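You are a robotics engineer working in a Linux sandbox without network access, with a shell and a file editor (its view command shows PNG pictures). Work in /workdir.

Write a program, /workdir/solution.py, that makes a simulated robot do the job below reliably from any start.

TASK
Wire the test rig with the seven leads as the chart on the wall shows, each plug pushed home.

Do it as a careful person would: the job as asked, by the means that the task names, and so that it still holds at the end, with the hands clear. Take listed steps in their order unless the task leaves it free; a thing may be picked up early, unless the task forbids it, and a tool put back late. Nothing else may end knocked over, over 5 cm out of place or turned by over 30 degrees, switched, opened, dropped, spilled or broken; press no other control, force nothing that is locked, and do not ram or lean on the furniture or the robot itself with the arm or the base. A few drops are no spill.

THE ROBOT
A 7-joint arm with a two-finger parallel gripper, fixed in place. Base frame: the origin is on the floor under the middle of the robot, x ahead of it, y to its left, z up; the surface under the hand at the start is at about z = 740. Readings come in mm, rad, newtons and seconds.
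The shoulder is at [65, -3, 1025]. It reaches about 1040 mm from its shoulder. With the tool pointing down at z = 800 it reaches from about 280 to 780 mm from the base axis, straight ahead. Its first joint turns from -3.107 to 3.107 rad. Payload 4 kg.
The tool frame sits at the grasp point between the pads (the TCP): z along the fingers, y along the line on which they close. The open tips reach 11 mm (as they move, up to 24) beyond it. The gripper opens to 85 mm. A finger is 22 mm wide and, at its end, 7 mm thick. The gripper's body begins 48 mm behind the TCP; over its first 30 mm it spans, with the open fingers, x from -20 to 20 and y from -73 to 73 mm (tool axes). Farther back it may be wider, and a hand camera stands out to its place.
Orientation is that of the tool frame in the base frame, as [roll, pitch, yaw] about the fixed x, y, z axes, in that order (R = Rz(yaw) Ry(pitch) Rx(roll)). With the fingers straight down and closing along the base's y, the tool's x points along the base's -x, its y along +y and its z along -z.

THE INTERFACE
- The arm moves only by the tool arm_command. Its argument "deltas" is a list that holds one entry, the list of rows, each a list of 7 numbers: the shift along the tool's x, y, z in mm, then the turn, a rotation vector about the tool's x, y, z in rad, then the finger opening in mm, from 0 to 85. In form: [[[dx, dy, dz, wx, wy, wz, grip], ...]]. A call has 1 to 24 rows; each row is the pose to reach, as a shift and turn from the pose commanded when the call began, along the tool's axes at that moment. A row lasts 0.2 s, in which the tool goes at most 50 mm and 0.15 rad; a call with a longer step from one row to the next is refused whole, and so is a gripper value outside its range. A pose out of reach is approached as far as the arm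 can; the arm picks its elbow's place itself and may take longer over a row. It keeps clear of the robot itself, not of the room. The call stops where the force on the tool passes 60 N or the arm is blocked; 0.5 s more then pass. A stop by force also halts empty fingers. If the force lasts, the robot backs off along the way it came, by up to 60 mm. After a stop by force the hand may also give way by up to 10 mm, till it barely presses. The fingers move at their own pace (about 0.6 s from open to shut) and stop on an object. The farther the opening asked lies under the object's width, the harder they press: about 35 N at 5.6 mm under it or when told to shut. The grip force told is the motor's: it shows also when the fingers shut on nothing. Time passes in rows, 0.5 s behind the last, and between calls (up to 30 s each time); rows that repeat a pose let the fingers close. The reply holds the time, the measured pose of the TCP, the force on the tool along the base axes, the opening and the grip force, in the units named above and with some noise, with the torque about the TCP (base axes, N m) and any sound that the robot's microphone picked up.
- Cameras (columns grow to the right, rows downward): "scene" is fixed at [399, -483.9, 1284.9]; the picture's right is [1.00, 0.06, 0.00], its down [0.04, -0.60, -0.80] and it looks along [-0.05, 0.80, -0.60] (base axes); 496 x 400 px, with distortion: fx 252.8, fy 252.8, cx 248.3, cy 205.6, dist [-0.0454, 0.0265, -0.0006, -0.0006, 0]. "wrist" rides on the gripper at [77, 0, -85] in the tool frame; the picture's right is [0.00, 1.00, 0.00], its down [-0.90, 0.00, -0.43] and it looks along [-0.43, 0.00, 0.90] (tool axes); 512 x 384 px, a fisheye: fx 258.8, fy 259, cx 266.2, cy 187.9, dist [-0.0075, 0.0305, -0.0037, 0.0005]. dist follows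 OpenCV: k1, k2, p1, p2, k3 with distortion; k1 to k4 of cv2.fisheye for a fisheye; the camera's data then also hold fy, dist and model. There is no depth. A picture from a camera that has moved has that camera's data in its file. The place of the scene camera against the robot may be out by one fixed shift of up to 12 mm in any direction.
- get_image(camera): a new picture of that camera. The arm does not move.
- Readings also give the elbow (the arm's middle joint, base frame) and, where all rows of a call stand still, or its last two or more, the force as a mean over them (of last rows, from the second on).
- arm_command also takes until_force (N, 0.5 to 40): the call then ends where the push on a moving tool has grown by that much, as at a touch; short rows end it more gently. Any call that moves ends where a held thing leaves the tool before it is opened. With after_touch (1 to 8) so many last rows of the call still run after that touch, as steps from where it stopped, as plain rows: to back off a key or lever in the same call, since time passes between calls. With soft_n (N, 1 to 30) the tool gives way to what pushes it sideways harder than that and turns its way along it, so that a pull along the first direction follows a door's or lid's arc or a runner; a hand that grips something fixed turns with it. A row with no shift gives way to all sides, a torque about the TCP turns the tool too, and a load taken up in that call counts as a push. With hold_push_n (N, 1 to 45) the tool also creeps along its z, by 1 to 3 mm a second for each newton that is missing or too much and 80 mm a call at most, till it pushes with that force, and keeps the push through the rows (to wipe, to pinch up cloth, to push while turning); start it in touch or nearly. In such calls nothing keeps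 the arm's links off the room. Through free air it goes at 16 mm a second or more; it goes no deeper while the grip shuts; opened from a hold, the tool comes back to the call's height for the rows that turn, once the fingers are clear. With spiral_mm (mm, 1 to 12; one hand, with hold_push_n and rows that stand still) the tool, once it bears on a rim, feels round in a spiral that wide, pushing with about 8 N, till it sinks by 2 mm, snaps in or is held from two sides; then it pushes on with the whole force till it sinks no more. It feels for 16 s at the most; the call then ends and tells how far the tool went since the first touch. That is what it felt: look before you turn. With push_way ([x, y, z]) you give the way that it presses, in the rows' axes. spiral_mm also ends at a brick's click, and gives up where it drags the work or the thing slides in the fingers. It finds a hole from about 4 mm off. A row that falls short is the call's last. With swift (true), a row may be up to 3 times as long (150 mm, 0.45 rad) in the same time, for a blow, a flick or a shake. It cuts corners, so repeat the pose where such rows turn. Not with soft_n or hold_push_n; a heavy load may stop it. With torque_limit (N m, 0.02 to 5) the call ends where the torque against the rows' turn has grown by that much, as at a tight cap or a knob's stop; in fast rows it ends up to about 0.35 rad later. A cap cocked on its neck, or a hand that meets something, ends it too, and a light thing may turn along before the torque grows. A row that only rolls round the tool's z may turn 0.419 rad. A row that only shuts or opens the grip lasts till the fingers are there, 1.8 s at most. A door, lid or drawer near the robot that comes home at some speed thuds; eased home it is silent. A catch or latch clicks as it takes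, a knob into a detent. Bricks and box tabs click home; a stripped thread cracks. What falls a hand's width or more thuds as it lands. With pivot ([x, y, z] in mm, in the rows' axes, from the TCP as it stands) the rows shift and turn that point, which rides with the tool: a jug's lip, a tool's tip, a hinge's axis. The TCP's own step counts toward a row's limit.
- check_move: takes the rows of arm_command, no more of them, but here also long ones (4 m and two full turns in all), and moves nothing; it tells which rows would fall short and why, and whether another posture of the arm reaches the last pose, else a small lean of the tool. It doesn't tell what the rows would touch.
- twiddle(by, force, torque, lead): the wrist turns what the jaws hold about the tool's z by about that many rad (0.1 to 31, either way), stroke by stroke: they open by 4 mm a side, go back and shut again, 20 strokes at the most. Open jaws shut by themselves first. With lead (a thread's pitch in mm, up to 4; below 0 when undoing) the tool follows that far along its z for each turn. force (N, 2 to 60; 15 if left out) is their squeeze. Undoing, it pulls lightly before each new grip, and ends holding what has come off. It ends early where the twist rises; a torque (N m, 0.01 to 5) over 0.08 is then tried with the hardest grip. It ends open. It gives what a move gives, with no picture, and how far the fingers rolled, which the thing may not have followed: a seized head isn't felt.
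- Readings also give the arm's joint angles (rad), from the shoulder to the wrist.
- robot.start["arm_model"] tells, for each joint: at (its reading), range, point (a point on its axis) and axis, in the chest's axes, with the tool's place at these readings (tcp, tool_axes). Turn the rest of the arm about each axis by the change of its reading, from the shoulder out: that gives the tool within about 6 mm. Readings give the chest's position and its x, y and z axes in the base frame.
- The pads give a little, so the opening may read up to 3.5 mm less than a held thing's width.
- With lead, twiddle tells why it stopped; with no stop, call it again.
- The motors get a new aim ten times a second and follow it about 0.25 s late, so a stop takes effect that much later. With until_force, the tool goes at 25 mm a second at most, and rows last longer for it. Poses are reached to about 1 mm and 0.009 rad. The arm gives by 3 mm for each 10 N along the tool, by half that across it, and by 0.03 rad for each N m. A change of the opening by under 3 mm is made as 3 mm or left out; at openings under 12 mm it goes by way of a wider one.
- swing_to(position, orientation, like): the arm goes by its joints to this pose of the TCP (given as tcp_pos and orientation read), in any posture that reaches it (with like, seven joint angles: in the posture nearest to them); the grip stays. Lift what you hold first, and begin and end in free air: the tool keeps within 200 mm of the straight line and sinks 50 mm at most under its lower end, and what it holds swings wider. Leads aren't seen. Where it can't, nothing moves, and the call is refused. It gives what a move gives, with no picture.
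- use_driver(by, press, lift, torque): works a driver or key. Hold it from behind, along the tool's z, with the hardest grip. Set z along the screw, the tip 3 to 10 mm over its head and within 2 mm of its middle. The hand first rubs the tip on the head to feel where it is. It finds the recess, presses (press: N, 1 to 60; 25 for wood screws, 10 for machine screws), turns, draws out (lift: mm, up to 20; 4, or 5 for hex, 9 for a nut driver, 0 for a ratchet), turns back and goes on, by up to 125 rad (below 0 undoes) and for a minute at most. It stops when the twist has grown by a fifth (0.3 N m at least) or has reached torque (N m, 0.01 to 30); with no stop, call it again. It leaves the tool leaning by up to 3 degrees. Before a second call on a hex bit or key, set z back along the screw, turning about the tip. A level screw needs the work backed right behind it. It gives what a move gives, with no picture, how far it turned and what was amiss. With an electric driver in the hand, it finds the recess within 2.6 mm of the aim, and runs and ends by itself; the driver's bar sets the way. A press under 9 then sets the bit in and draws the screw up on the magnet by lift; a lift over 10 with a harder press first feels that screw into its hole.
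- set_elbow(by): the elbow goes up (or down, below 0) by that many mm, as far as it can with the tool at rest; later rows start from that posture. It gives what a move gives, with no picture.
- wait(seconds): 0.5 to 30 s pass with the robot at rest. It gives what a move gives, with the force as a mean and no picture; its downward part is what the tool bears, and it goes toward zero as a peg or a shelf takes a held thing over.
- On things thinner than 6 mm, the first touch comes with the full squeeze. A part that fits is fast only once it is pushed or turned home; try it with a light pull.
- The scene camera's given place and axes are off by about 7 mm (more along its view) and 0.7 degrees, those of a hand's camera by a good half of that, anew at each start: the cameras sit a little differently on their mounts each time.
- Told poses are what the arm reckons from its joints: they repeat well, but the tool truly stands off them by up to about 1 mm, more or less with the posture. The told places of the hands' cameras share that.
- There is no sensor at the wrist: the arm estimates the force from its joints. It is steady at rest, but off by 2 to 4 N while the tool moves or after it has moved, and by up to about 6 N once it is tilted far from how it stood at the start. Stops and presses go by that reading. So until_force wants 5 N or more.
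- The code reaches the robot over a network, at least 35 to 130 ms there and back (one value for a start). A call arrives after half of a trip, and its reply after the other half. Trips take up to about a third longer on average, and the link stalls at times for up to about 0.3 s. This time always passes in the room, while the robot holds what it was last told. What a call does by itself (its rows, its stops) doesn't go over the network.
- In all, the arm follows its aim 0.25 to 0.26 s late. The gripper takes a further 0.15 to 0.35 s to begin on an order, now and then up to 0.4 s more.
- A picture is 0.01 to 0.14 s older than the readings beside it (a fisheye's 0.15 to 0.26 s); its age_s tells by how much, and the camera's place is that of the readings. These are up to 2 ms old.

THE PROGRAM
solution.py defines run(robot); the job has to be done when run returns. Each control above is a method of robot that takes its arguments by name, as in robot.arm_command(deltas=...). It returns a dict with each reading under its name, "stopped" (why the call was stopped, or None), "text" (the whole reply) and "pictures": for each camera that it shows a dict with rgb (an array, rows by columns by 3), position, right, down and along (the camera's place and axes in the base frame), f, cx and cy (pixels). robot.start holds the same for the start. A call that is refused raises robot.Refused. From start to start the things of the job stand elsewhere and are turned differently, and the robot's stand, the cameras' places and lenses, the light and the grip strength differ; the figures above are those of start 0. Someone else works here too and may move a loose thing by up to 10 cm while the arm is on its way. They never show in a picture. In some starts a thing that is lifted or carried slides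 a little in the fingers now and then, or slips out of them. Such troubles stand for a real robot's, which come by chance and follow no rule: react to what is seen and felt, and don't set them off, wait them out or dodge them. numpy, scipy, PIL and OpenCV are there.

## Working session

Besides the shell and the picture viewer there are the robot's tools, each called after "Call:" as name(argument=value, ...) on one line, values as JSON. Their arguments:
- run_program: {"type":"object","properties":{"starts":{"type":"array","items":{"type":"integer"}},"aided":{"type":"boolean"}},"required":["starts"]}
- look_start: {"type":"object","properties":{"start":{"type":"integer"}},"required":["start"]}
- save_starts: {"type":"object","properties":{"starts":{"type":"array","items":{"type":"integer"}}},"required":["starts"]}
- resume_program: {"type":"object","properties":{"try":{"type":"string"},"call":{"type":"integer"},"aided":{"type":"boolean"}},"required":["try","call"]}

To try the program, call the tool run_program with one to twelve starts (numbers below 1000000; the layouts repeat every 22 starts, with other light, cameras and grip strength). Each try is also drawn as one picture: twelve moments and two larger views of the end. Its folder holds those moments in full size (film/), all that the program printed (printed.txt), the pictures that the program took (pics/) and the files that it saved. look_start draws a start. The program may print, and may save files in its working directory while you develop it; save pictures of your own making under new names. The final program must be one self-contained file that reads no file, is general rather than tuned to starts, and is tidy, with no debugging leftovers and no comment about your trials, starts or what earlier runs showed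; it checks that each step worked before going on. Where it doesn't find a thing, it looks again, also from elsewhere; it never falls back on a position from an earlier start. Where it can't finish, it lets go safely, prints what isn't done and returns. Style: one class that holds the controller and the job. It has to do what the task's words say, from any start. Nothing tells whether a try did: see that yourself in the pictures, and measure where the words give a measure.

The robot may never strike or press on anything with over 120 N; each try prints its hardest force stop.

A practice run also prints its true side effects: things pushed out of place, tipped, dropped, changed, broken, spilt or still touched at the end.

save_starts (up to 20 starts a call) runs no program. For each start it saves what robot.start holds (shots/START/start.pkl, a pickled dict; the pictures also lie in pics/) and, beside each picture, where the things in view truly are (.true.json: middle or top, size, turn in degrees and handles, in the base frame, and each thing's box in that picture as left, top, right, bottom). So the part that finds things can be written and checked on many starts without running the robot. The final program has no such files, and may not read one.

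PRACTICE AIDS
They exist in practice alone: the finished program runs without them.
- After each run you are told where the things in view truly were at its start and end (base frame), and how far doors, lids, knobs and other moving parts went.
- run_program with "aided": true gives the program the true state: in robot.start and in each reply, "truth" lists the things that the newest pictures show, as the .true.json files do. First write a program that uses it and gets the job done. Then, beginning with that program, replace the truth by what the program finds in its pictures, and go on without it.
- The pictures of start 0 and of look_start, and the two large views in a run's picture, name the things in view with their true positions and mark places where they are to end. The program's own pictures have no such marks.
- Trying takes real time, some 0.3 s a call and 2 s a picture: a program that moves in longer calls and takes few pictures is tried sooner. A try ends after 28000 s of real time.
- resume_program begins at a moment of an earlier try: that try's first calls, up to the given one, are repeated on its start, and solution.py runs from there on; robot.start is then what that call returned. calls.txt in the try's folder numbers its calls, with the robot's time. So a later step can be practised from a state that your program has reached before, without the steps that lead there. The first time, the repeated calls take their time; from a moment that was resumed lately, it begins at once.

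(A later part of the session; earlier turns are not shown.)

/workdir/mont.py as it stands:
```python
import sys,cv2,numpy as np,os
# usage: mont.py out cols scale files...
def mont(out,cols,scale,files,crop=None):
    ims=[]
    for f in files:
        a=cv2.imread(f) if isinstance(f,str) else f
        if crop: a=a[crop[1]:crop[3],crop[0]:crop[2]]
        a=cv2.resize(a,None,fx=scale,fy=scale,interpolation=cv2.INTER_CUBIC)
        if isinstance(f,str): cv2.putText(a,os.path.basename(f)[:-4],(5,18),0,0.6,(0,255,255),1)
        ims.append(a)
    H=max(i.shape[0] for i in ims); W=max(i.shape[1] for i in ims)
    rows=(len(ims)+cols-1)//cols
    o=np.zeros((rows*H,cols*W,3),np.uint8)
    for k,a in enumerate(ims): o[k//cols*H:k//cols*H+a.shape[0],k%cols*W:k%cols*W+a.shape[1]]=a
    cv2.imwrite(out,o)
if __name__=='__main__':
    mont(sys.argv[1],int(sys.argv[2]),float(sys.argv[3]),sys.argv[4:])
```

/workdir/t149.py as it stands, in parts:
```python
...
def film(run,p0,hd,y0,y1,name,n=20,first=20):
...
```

View /workdir/v/a.png

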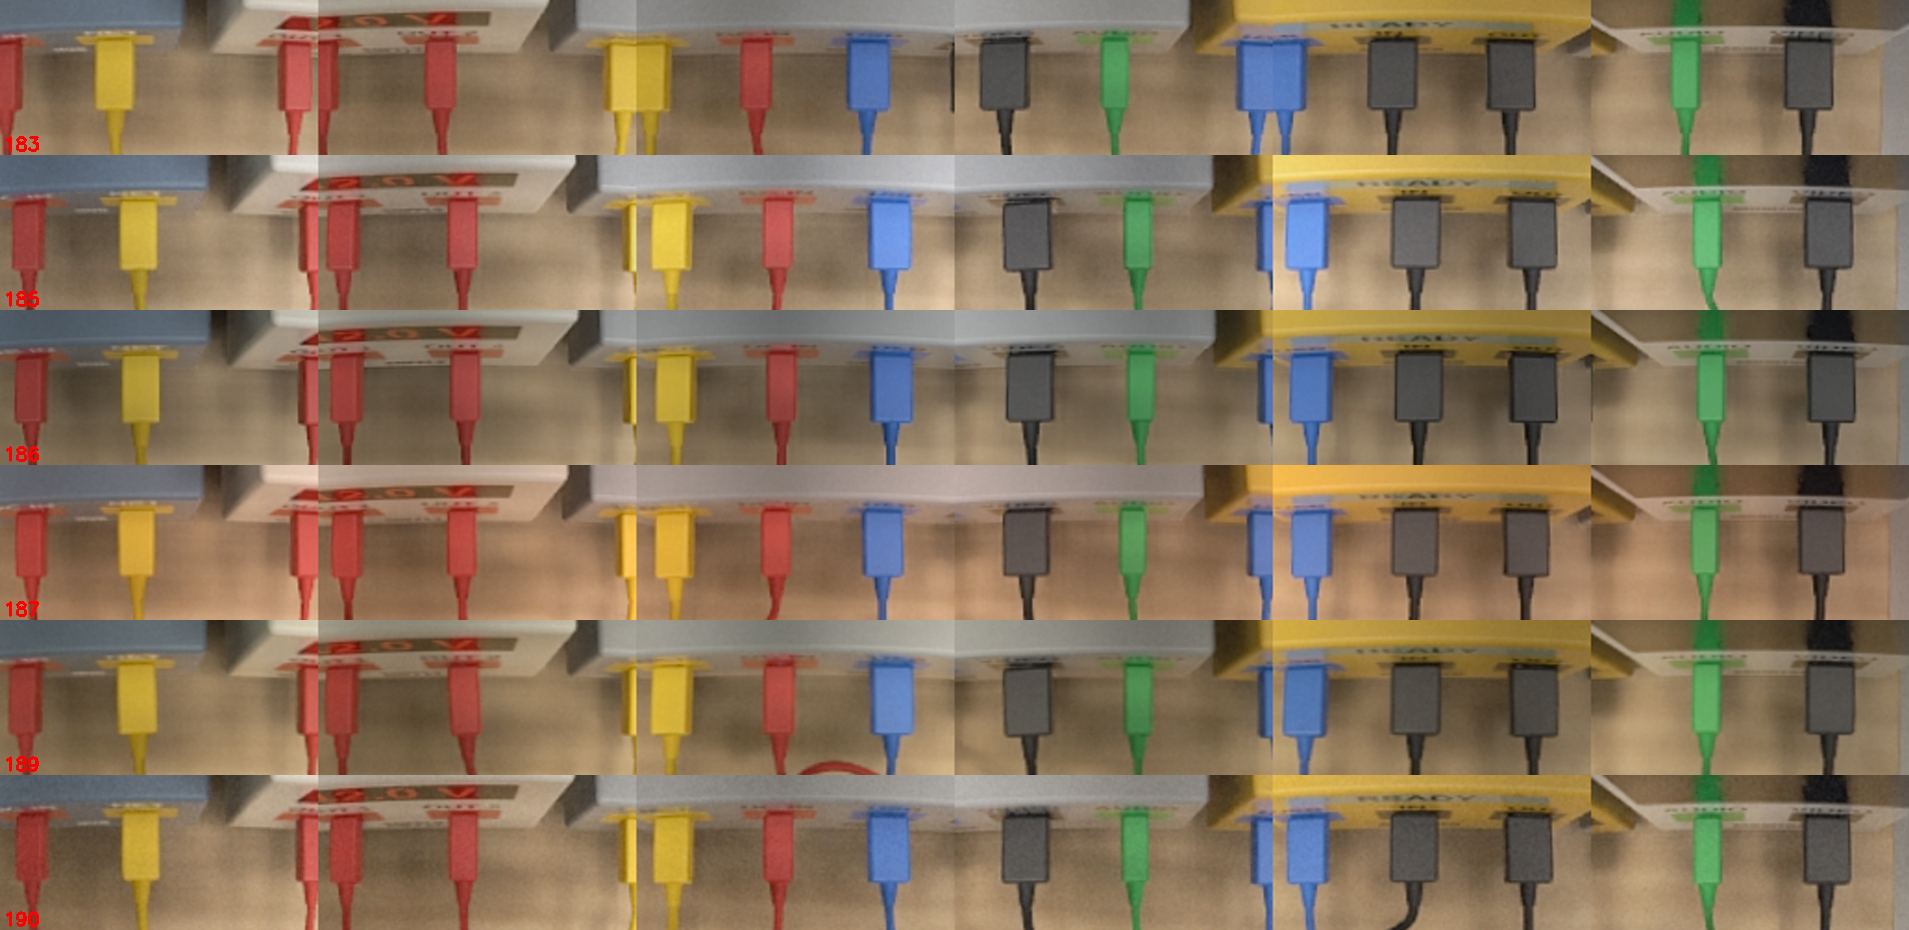

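View /workdir/v/b.png

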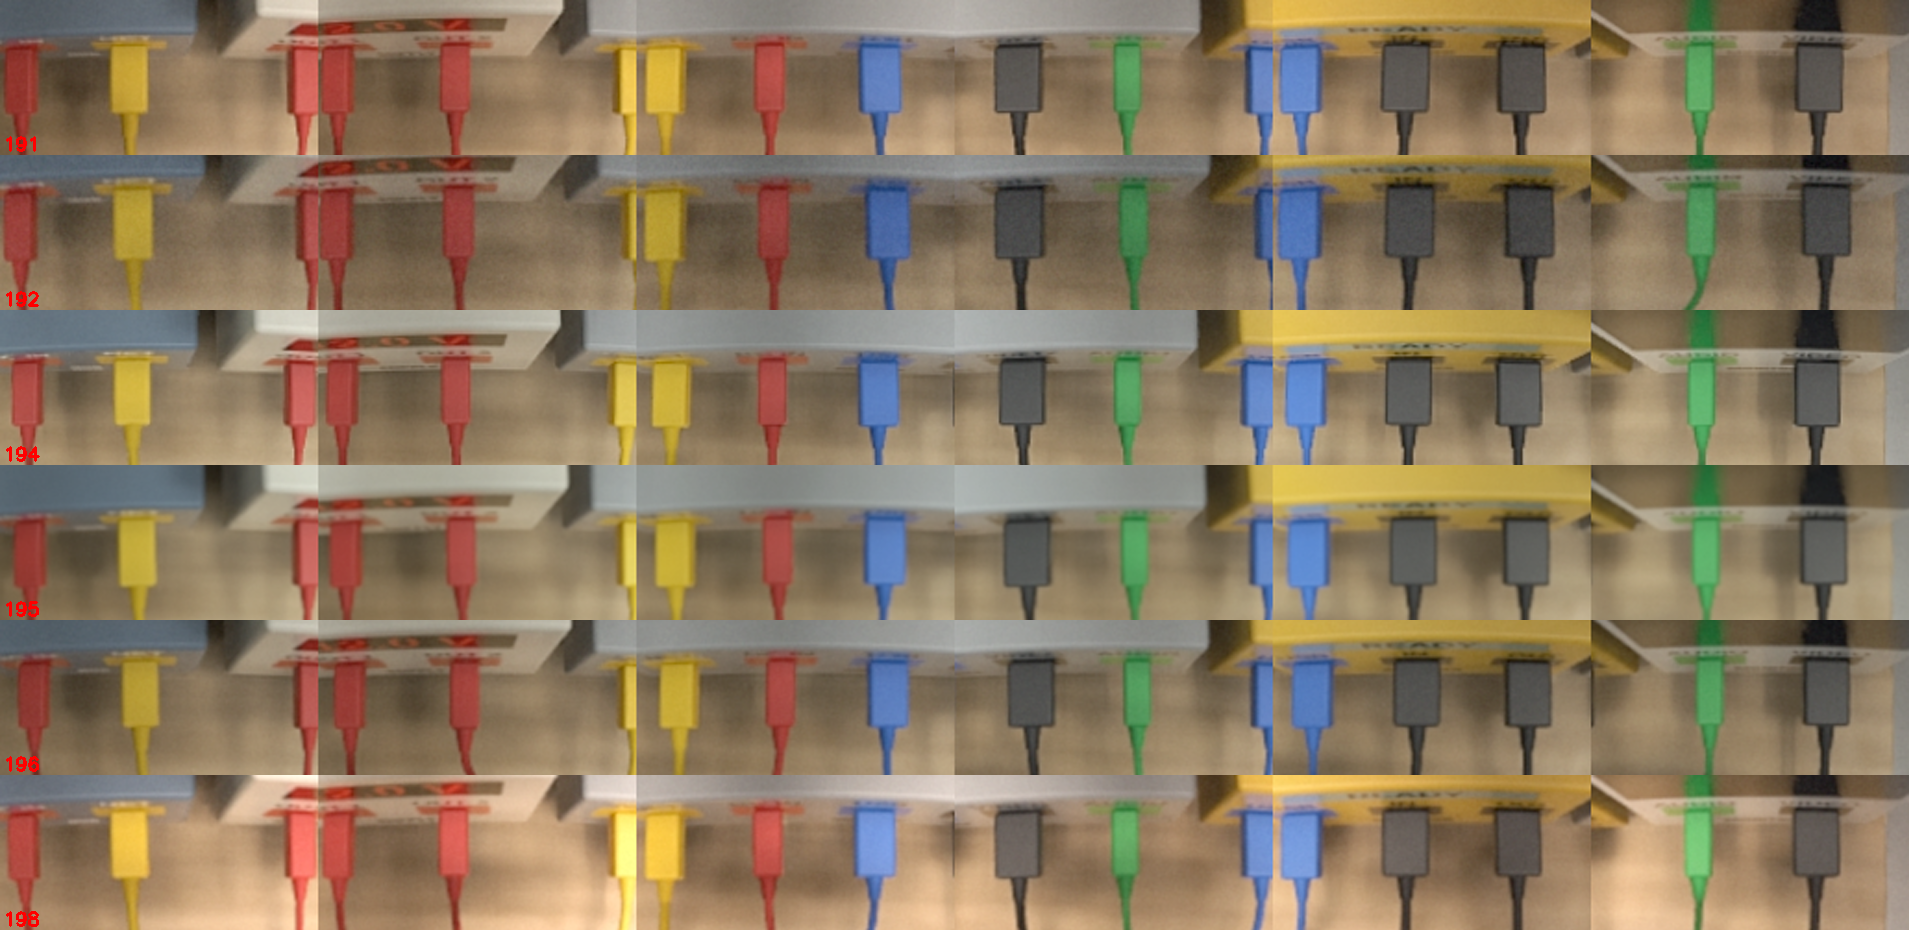

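View /workdir/v/c.png

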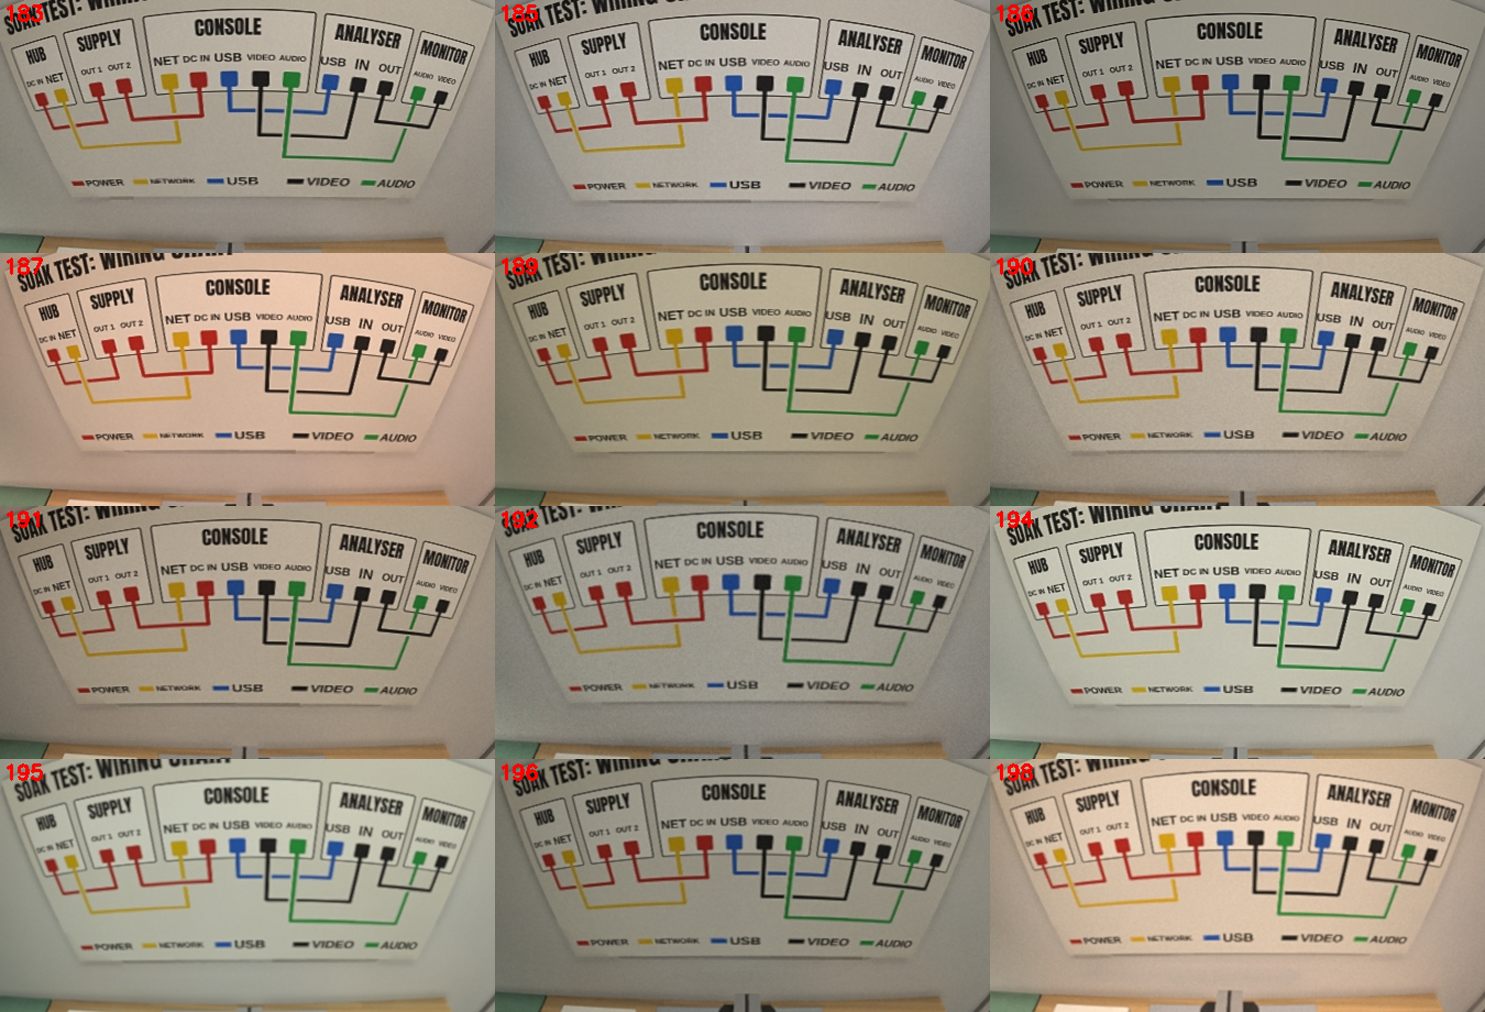

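View /workdir/runs/043_start189/film.png

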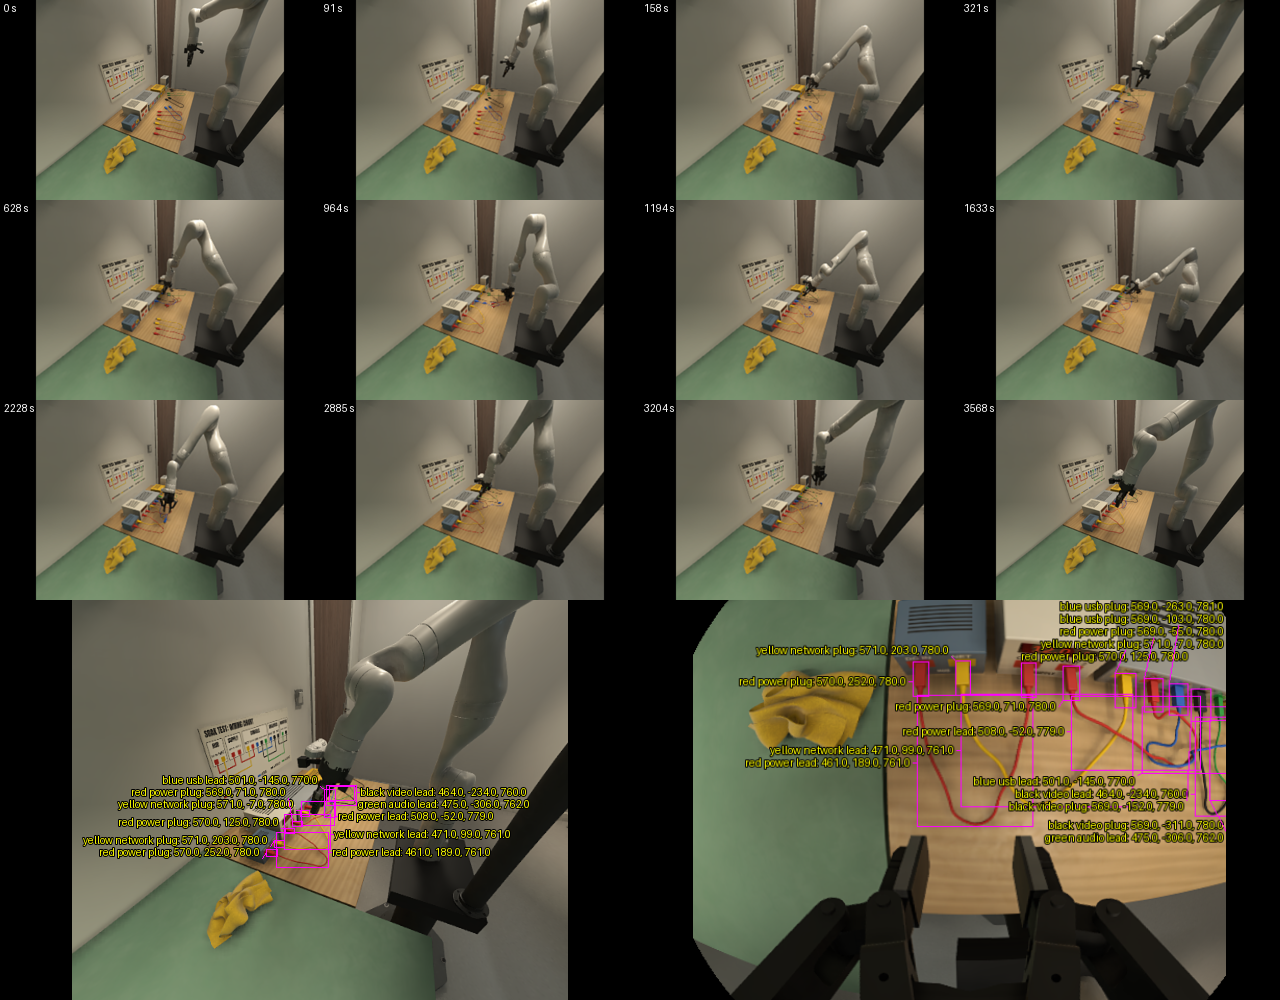

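View /workdir/runs/043_start196/film.png

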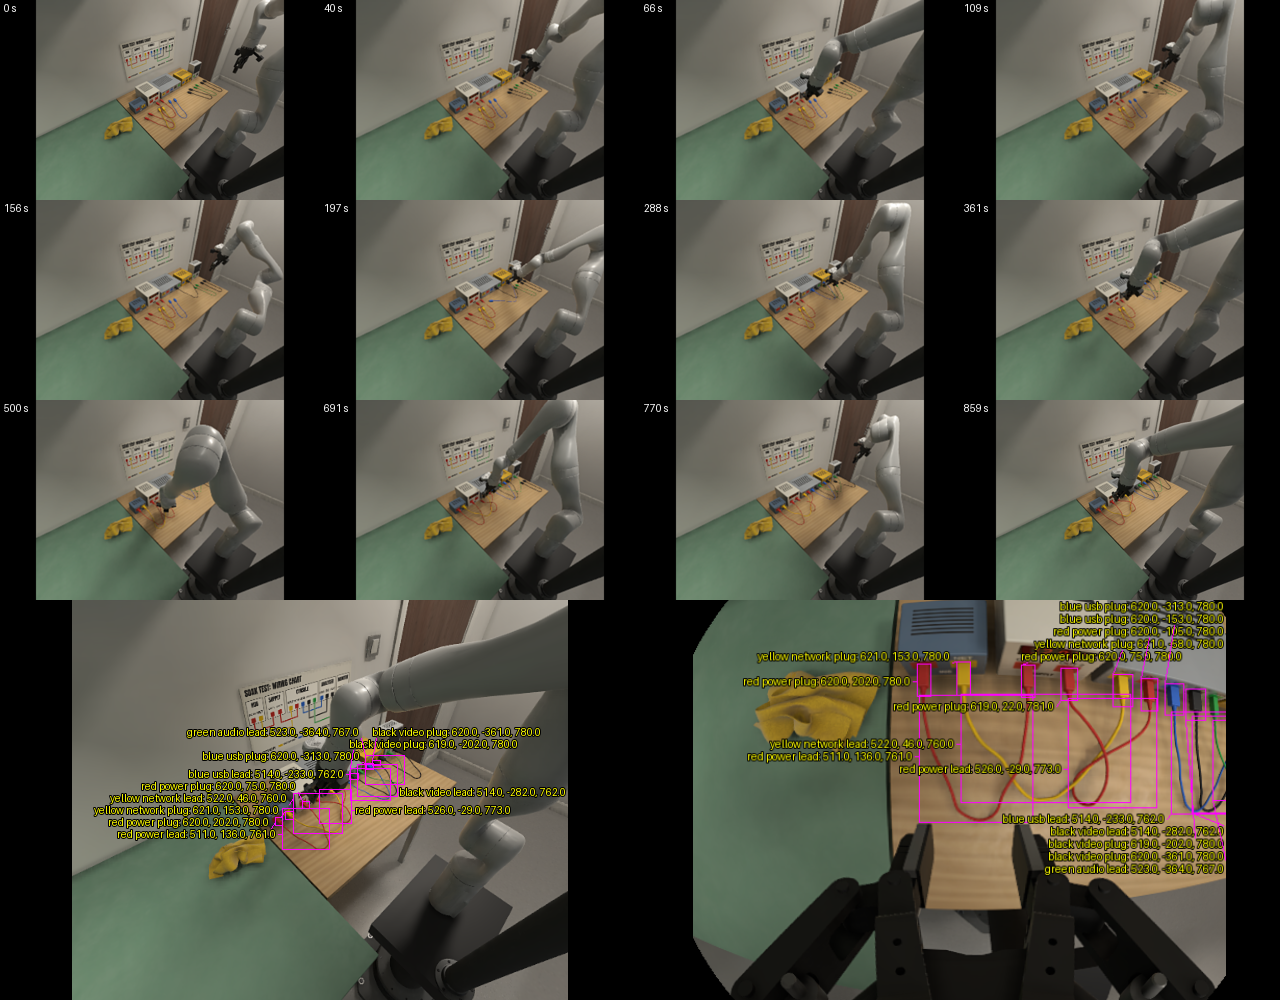

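```bash
cd /workdir && cat hist.py; cat t149.py; head -c 1200 runs/043_start189/calls.txt; for r in runs/043_start*; do echo $r $(grep -c . $r/calls.txt) $(cat $r/printed.txt | wc -l); done
```

```text
# history of one socket in a final-build run: hist.py run socket x0 y0 (true place of the plug in socket 0) heading
import sys,glob,json,os,numpy as np,cv2
from main import *
from mont import mont
def fviews(run,p0,hd):
    frame=turned(rad(hd)); origin=np.array([*p0,0])-frame@[-15,SOCKET_Y[0],0]; out=[]
    for j in sorted(glob.glob(run+'/pics/*_wrist.json'),key=lambda f:int(os.path.basename(f).split('_')[0])):
        c=json.load(open(j))
        v=SimpleNamespace(rgb=cv2.imread(j[:-4]+'png')[...,::-1],focal=np.array([c['f'],c['fy']]),dist=c['dist'],centre=np.array([c['cx'],c['cy']]),
            place=(np.array(c['position'])-origin)@frame,axes=frame.T@np.column_stack([c['right'],c['down'],c['along']]),n=int(os.path.basename(j).split('_')[0]))
        out.append(v)
    return out
if __name__=='__main__':
    ims=[]
    for run,s,p0,hd in [('runs/023_start125',11,(570,252),0),('runs/023_start124',10,(225,652),45),('runs/023_start131',9,(154,722),45)]:
        row=[]
        for v in fviews(run,p0,hd):
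            c=np.array([-15,SOCKET_Y[s],786.])
            if np.linalg.norm(v.place-c)>260 or abs(v.place[1]-c[1])>75: continue
            im=sample(v,np.ascontiguousarray(v.rgb),grid(c,-ahead(0),-ahead(np.pi/2),steps(-30,60,0.3),steps(-30,30,0.3)))[...,::-1]
            im=(255*(im/255.)**0.7).astype(np.uint8).copy(); cv2.putText(im,'%s %d'%(run[-3:],v.n),(5,18),0,0.6,(0,0,255),1); row.append(im)
        row=row[-8:]; ims+=row+[0*row[0]]*(8-len(row))
    mont('v/a.png',8,1,ims)
from hist import *
import sys
def film(run,p0,hd,y0,y1,name,n=20,first=20):
    V=fviews(run,p0,hd); ims=[]; mid=(y0+y1)/2
    for v in V:
        if v.place[2]>1060 and abs(v.place[1]-mid)<150 and v.axes[2,2]<-0.95 and v.n>first:
            im=sample(v,np.ascontiguousarray(v.rgb),grid(np.array([0,0,745.]),-ahead(0),-ahead(np.pi/2),steps(-10,300,1),steps(-y1,-y0,1)))[...,::-1].copy()
            cv2.putText(im,'%d'%v.n,(5,18),0,0.6,(0,0,255),2); ims.append(im)
    print(len(ims))
    idx=np.unique(np.linspace(0,len(ims)-1,min(n,len(ims))).round().astype(int))
    mont(name,5,1,[ims[i] for i in idx])
if __name__=='__main__':
    film('runs/035_start193',(570,302),0,20,420,'v/a.png',25,250)
1 8.3 s swing_to
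2 8.4 s get_image
3 12.3 s arm_command
4 12.4 s get_image
5 14.7 s arm_command
6 14.8 s get_image
7 17.7 s arm_command
8 17.8 s get_image
9 20.2 s arm_command
10 24.5 s swing_to
11 25.5 s arm_command
12 25.6 s get_image
13 28.8 s arm_command
14 29.0 s get_image
15 32.2 s arm_command
16 32.3 s get_image
17 35.3 s arm_command
18 45.3 s swing_to
19 46.3 s arm_command
20 46.4 s get_image
21 48.5 s arm_command
22 48.6 s get_image
23 51.5 s arm_command
24 51.6 s get_image
25 55.5 s arm_command
26 55.6 s get_image
27 57.6 s arm_command
28 57.7 s get_image
29 60.5 s arm_command
30 60.6 s get_image
31 64.1 s arm_command
32 64.2 s get_image
33 67.8 s arm_command
34 67.9 s get_image
35 73.0 s arm_command
36 83.9 s swing_to
37 84.9 s arm_command
38 85.0 s get_image
39 88.0 s arm_command
40 88.1 s get_image
41 91.1 s arm_command
42 91.2 s get_image
43 95.9 s arm_command
44 96.0 s get_image
45 98.9 s arm_command
46 101.8 s arm_command
47 103.6 s arm_command
48 107.4 s arm_command
49 111.0 s arm_command
50 112.7 s arm_command
51 114.5 s arm_command
52 115.7 s arm_command
53 116.9 s arm_command
54 118.1 s arm_command
55 119.3 s arm_command
56 120.3 s arm_command
57 122.2 s arm_comruns/043_start183 379 1
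runs/043_start185 388 1
runs/043_start186 357 1
runs/043_start187 404 1
runs/043_start189 1771 6
runs/043_start190 457 1
runs/043_start191 466 1
runs/043_start192 401 1
runs/043_start194 376 1
runs/043_start195 363 1
runs/043_start196 432 1
runs/043_start198 485 1
```

```bash
cd /workdir && python3 - <<'E'
from t149 import *
film('runs/043_start189',(570,252),0,-230,230,'v/a.png',25,20)
E
```

```text
76
```

View /workdir/v/a.png

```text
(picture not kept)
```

```bash
cd /workdir && sed -n 258,352p src/z_ctrl.py
```

```text
                continue
            leads = [[(plugs[i], begun[j - len(plugs)])] for i, j in joined if j >= len(plugs)]
            whole = sorted(([plugs[i], plugs[j]] for i, j in joined if j < len(plugs)), key=lambda lead: -lead[0].spot[1] - lead[1].spot[1])
            for (first, second), link in zip(whole, [link for link in self.links if set(link) <= set(free)]):
                left = ahead(first.heading + np.pi / 2) + ahead(second.heading + np.pi / 2)
                leads.append(list(zip((first, second) if (first.spot - second.spot) @ left[:2] > 0 else (second, first), link)))
            strayed = sum(min(np.linalg.norm(plug.spot - self.expected.get(socket, plug.spot)), 100)
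                          for lead in leads for plug, socket in lead)
            options.append((sum(costs[pair] for pair in joined) + 0.15 * strayed, leads))
        self.say("pairs", colour, sorted(round(min(999, cost)) for cost, _ in options))
        leads = min(options, key=lambda option: option[0])[1]
        self.expected.update((socket, plug.spot) for lead in leads for plug, socket in lead)
        return leads

    def hidden_plug(self, views, colour):
        """Where a plug that no view shows should be, going by the cable that leads to no other end; or None."""
        ends = self.ends(colour)[2]
        if not ends:
            return None
        plan = cable_evidence(views, colour, True)
        route = trace(plan, ends[join_costs(plan, ends).min(1).argmax()], [], 0.8 * CABLE)[-1][1]
        heading = np.arctan2(*(route[-1] - route[-3])[::-1])
        return SimpleNamespace(colour=colour, spot=route[-1] + 24 * ahead(heading)[:2], heading=heading, score=0.0)

    def next_end(self):
        """The plug and socket to do next. A begun lead is finished first, unless it keeps giving trouble."""
        free = [k for k in range(len(SOCKET_Y)) if k not in self.seated]
        begun = [k for k in free if self.partner(k) in self.seated and self.tries[k] < 6]
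        colours = [colour for colour in COLOURS if any(SOCKET_COLOURS[k] == colour for k in begun or free)]
        views, surplus = self.survey(colours)
        if surplus and self.inspect() - self.seated:
            return self.next_end()
        leads = [lead for colour in colours for lead in self.leads(views, colour)]
        if not leads:
            self.tries[begun] += 2
            self.phantoms = []
            guess = self.hidden_plug(views, colours[0])
            if guess:
                self.tug(guess)
            raise RuntimeError(f"a {colours[0]} plug was not found")
        rank = [(max(self.tries[socket] // 6 for _, socket in lead), len(lead)) for lead in leads]
        leads = [lead for lead, own in zip(leads, rank) if own == min(rank)]
        lead = leads[lead_order(leads, [hanging_route(lead[0][1], self.partner(lead[0][1])) for lead in leads])[0]]
        finished = [hanging_route(*link) for link in self.links if set(link) <= self.seated]
        if len(lead) == 2:
            lead = min(lead, lead[::-1], key=lambda order: trouble(*order, finished) + self.tries[order[0][1]] / 4)
        return lead[0]

    # ------------------------------------------------------------ handling a plug

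    def holding(self, front, heading, pitch=0.0):
        """The hand's pose that brings the middle of the held plug's front to this place, its nose raised by `pitch`."""
        tilt = self.held.tilt + pitch
        return pose(front - hand_axes(heading, tilt) @ self.held.front, heading, tilt)

    def held_front(self):
        place, axes = self.measured()
        return place + axes @ self.held.front

    def find_again(self, plug, view):
        """The plug as this view shows it, or None."""
        near = [other for other in find_plugs(view, [plug.colour], plug.spot - 25, plug.spot + 25)
                if np.linalg.norm(other.spot - plug.spot) < 15 and abs(wrap(other.heading - plug.heading)) < 0.5]
        return refine(max(near, key=lambda other: other.score - np.linalg.norm(other.spot - plug.spot) / 25)) if near else None

    def reach_down(self, target, opening, by_way_of=()):
        """Comes in along the fingers, by feel; through the poses on the way, if any, they stay shut.

        Returns whether the hand got there.
        """
        self.travel(drawn_back([*by_way_of, target][0], 55), 0 if by_way_of else opening, step=20)
        if by_way_of:
            if not self.move(*by_way_of, until_force=10):
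                return False
            self.move(self.at, opening=opening, rest=3)
        self.move(target, until_force=8)
        return self.measured()[0][2] < target.place[2] + 2.5

    def pinch(self):
        """Shuts the fingers and returns the width of what they hold."""
        self.move(self.at, opening=0, rest=3)
        return self.reading["width"]

    def slip_away(self, target):
        """Moves the empty hand by feel. A cable that clings to the fingers is given slack, so that it slides off them."""
        start = self.at
        for limit, side in ((8, 1), (8, -1), (12, 1), (12, -1), (20, 0), (35, 0)):
            if self.move(target, until_force=limit) or not self.reading["stopped"]:
                return
            self.look()  # DEV
            way = start.place - self.at.place
            slack = shifted(self.at, way * min(1, 40 / (np.linalg.norm(way) + 1e-9)))
            forward = np.clip(-90 - slack.place[0], 0, 45) * ahead(0)
            place = np.maximum(slack.place + forward + 15 * side * ahead(slack.heading + np.pi / 2), [-np.inf, -np.inf, 785])
            options = [pose(place, slack.heading, tilt) for tilt in (rad(-5), slack.tilt)]
```

```bash
cd /workdir && cmp solution.py runs/043_start198/solution.py && cmp solution.py final_v12.py && echo identical && python3 -c "import ast;ast.parse(open('solution.py').read());print('parses')" && grep -nE "^(import|from|class) " solution.py; echo '-- file access / leftovers:'; grep -nEi "\bopen\(|pickle|json|imwrite|imread|truth|# DEV|self\.say|trial|earlier run|TODO|debug" solution.py; echo '-- comments:'; grep -nE "^\s*#" solution.py; python3 lint.py
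```

```text
identical
parses
6:from contextlib import suppress
7:from functools import lru_cache
8:from itertools import combinations, permutations
9:from types import SimpleNamespace
11:import cv2
12:import numpy as np
13:from scipy import ndimage
14:from scipy.optimize import least_squares
15:from scipy.spatial.transform import Rotation
791:class Wiring:
-- file access / leftovers:
31:# Devices as (left side, right side, top).
-- comments:
20:# The rig: its sockets from left to right, each in the middle of a coloured plate.
31:# Devices as (left side, right side, top).
36:# The leads: width and height of a plug's body, and the length of its metal tip.
43:# From this score on, a sighting of a plug is trusted.
45:# A gripped plug is drawn this far back before it is lifted, so that no cable stays on its nose.
47:# With the TCP this high, the fingers are beyond the reach of a lead that is plugged in.
49:# Ways to offer a plug that may sit askew in the fingers: nose up (degrees), to the left, up.
50:# The later ones are tried only when a new grip hasn't helped.
53:# The hand, in tool axes.
63:# ---------------------------------------------------------------- geometry and the camera
239:# ---------------------------------------------------------------- finding the rig
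350:# ---------------------------------------------------------------- reading the chart
400:# ---------------------------------------------------------------- finding the leads
625:# ---------------------------------------------------------------- planning
814:    # ------------------------------------------------------------ moving and looking
952:    # ------------------------------------------------------------ getting to know the rig
993:    # ------------------------------------------------------------ choosing what to do next
1088:    # ------------------------------------------------------------ handling a plug
1289:    # ------------------------------------------------------------ checking the work
1324:    # ------------------------------------------------------------ the job
1353 42                 print(f"Setback: {error}")
1364 38             print(f"Stopped: {error}")
1366 102         print(f"Not plugged in: {', '.join(undone)}" if undone else "All seven leads are plugged in.")
```

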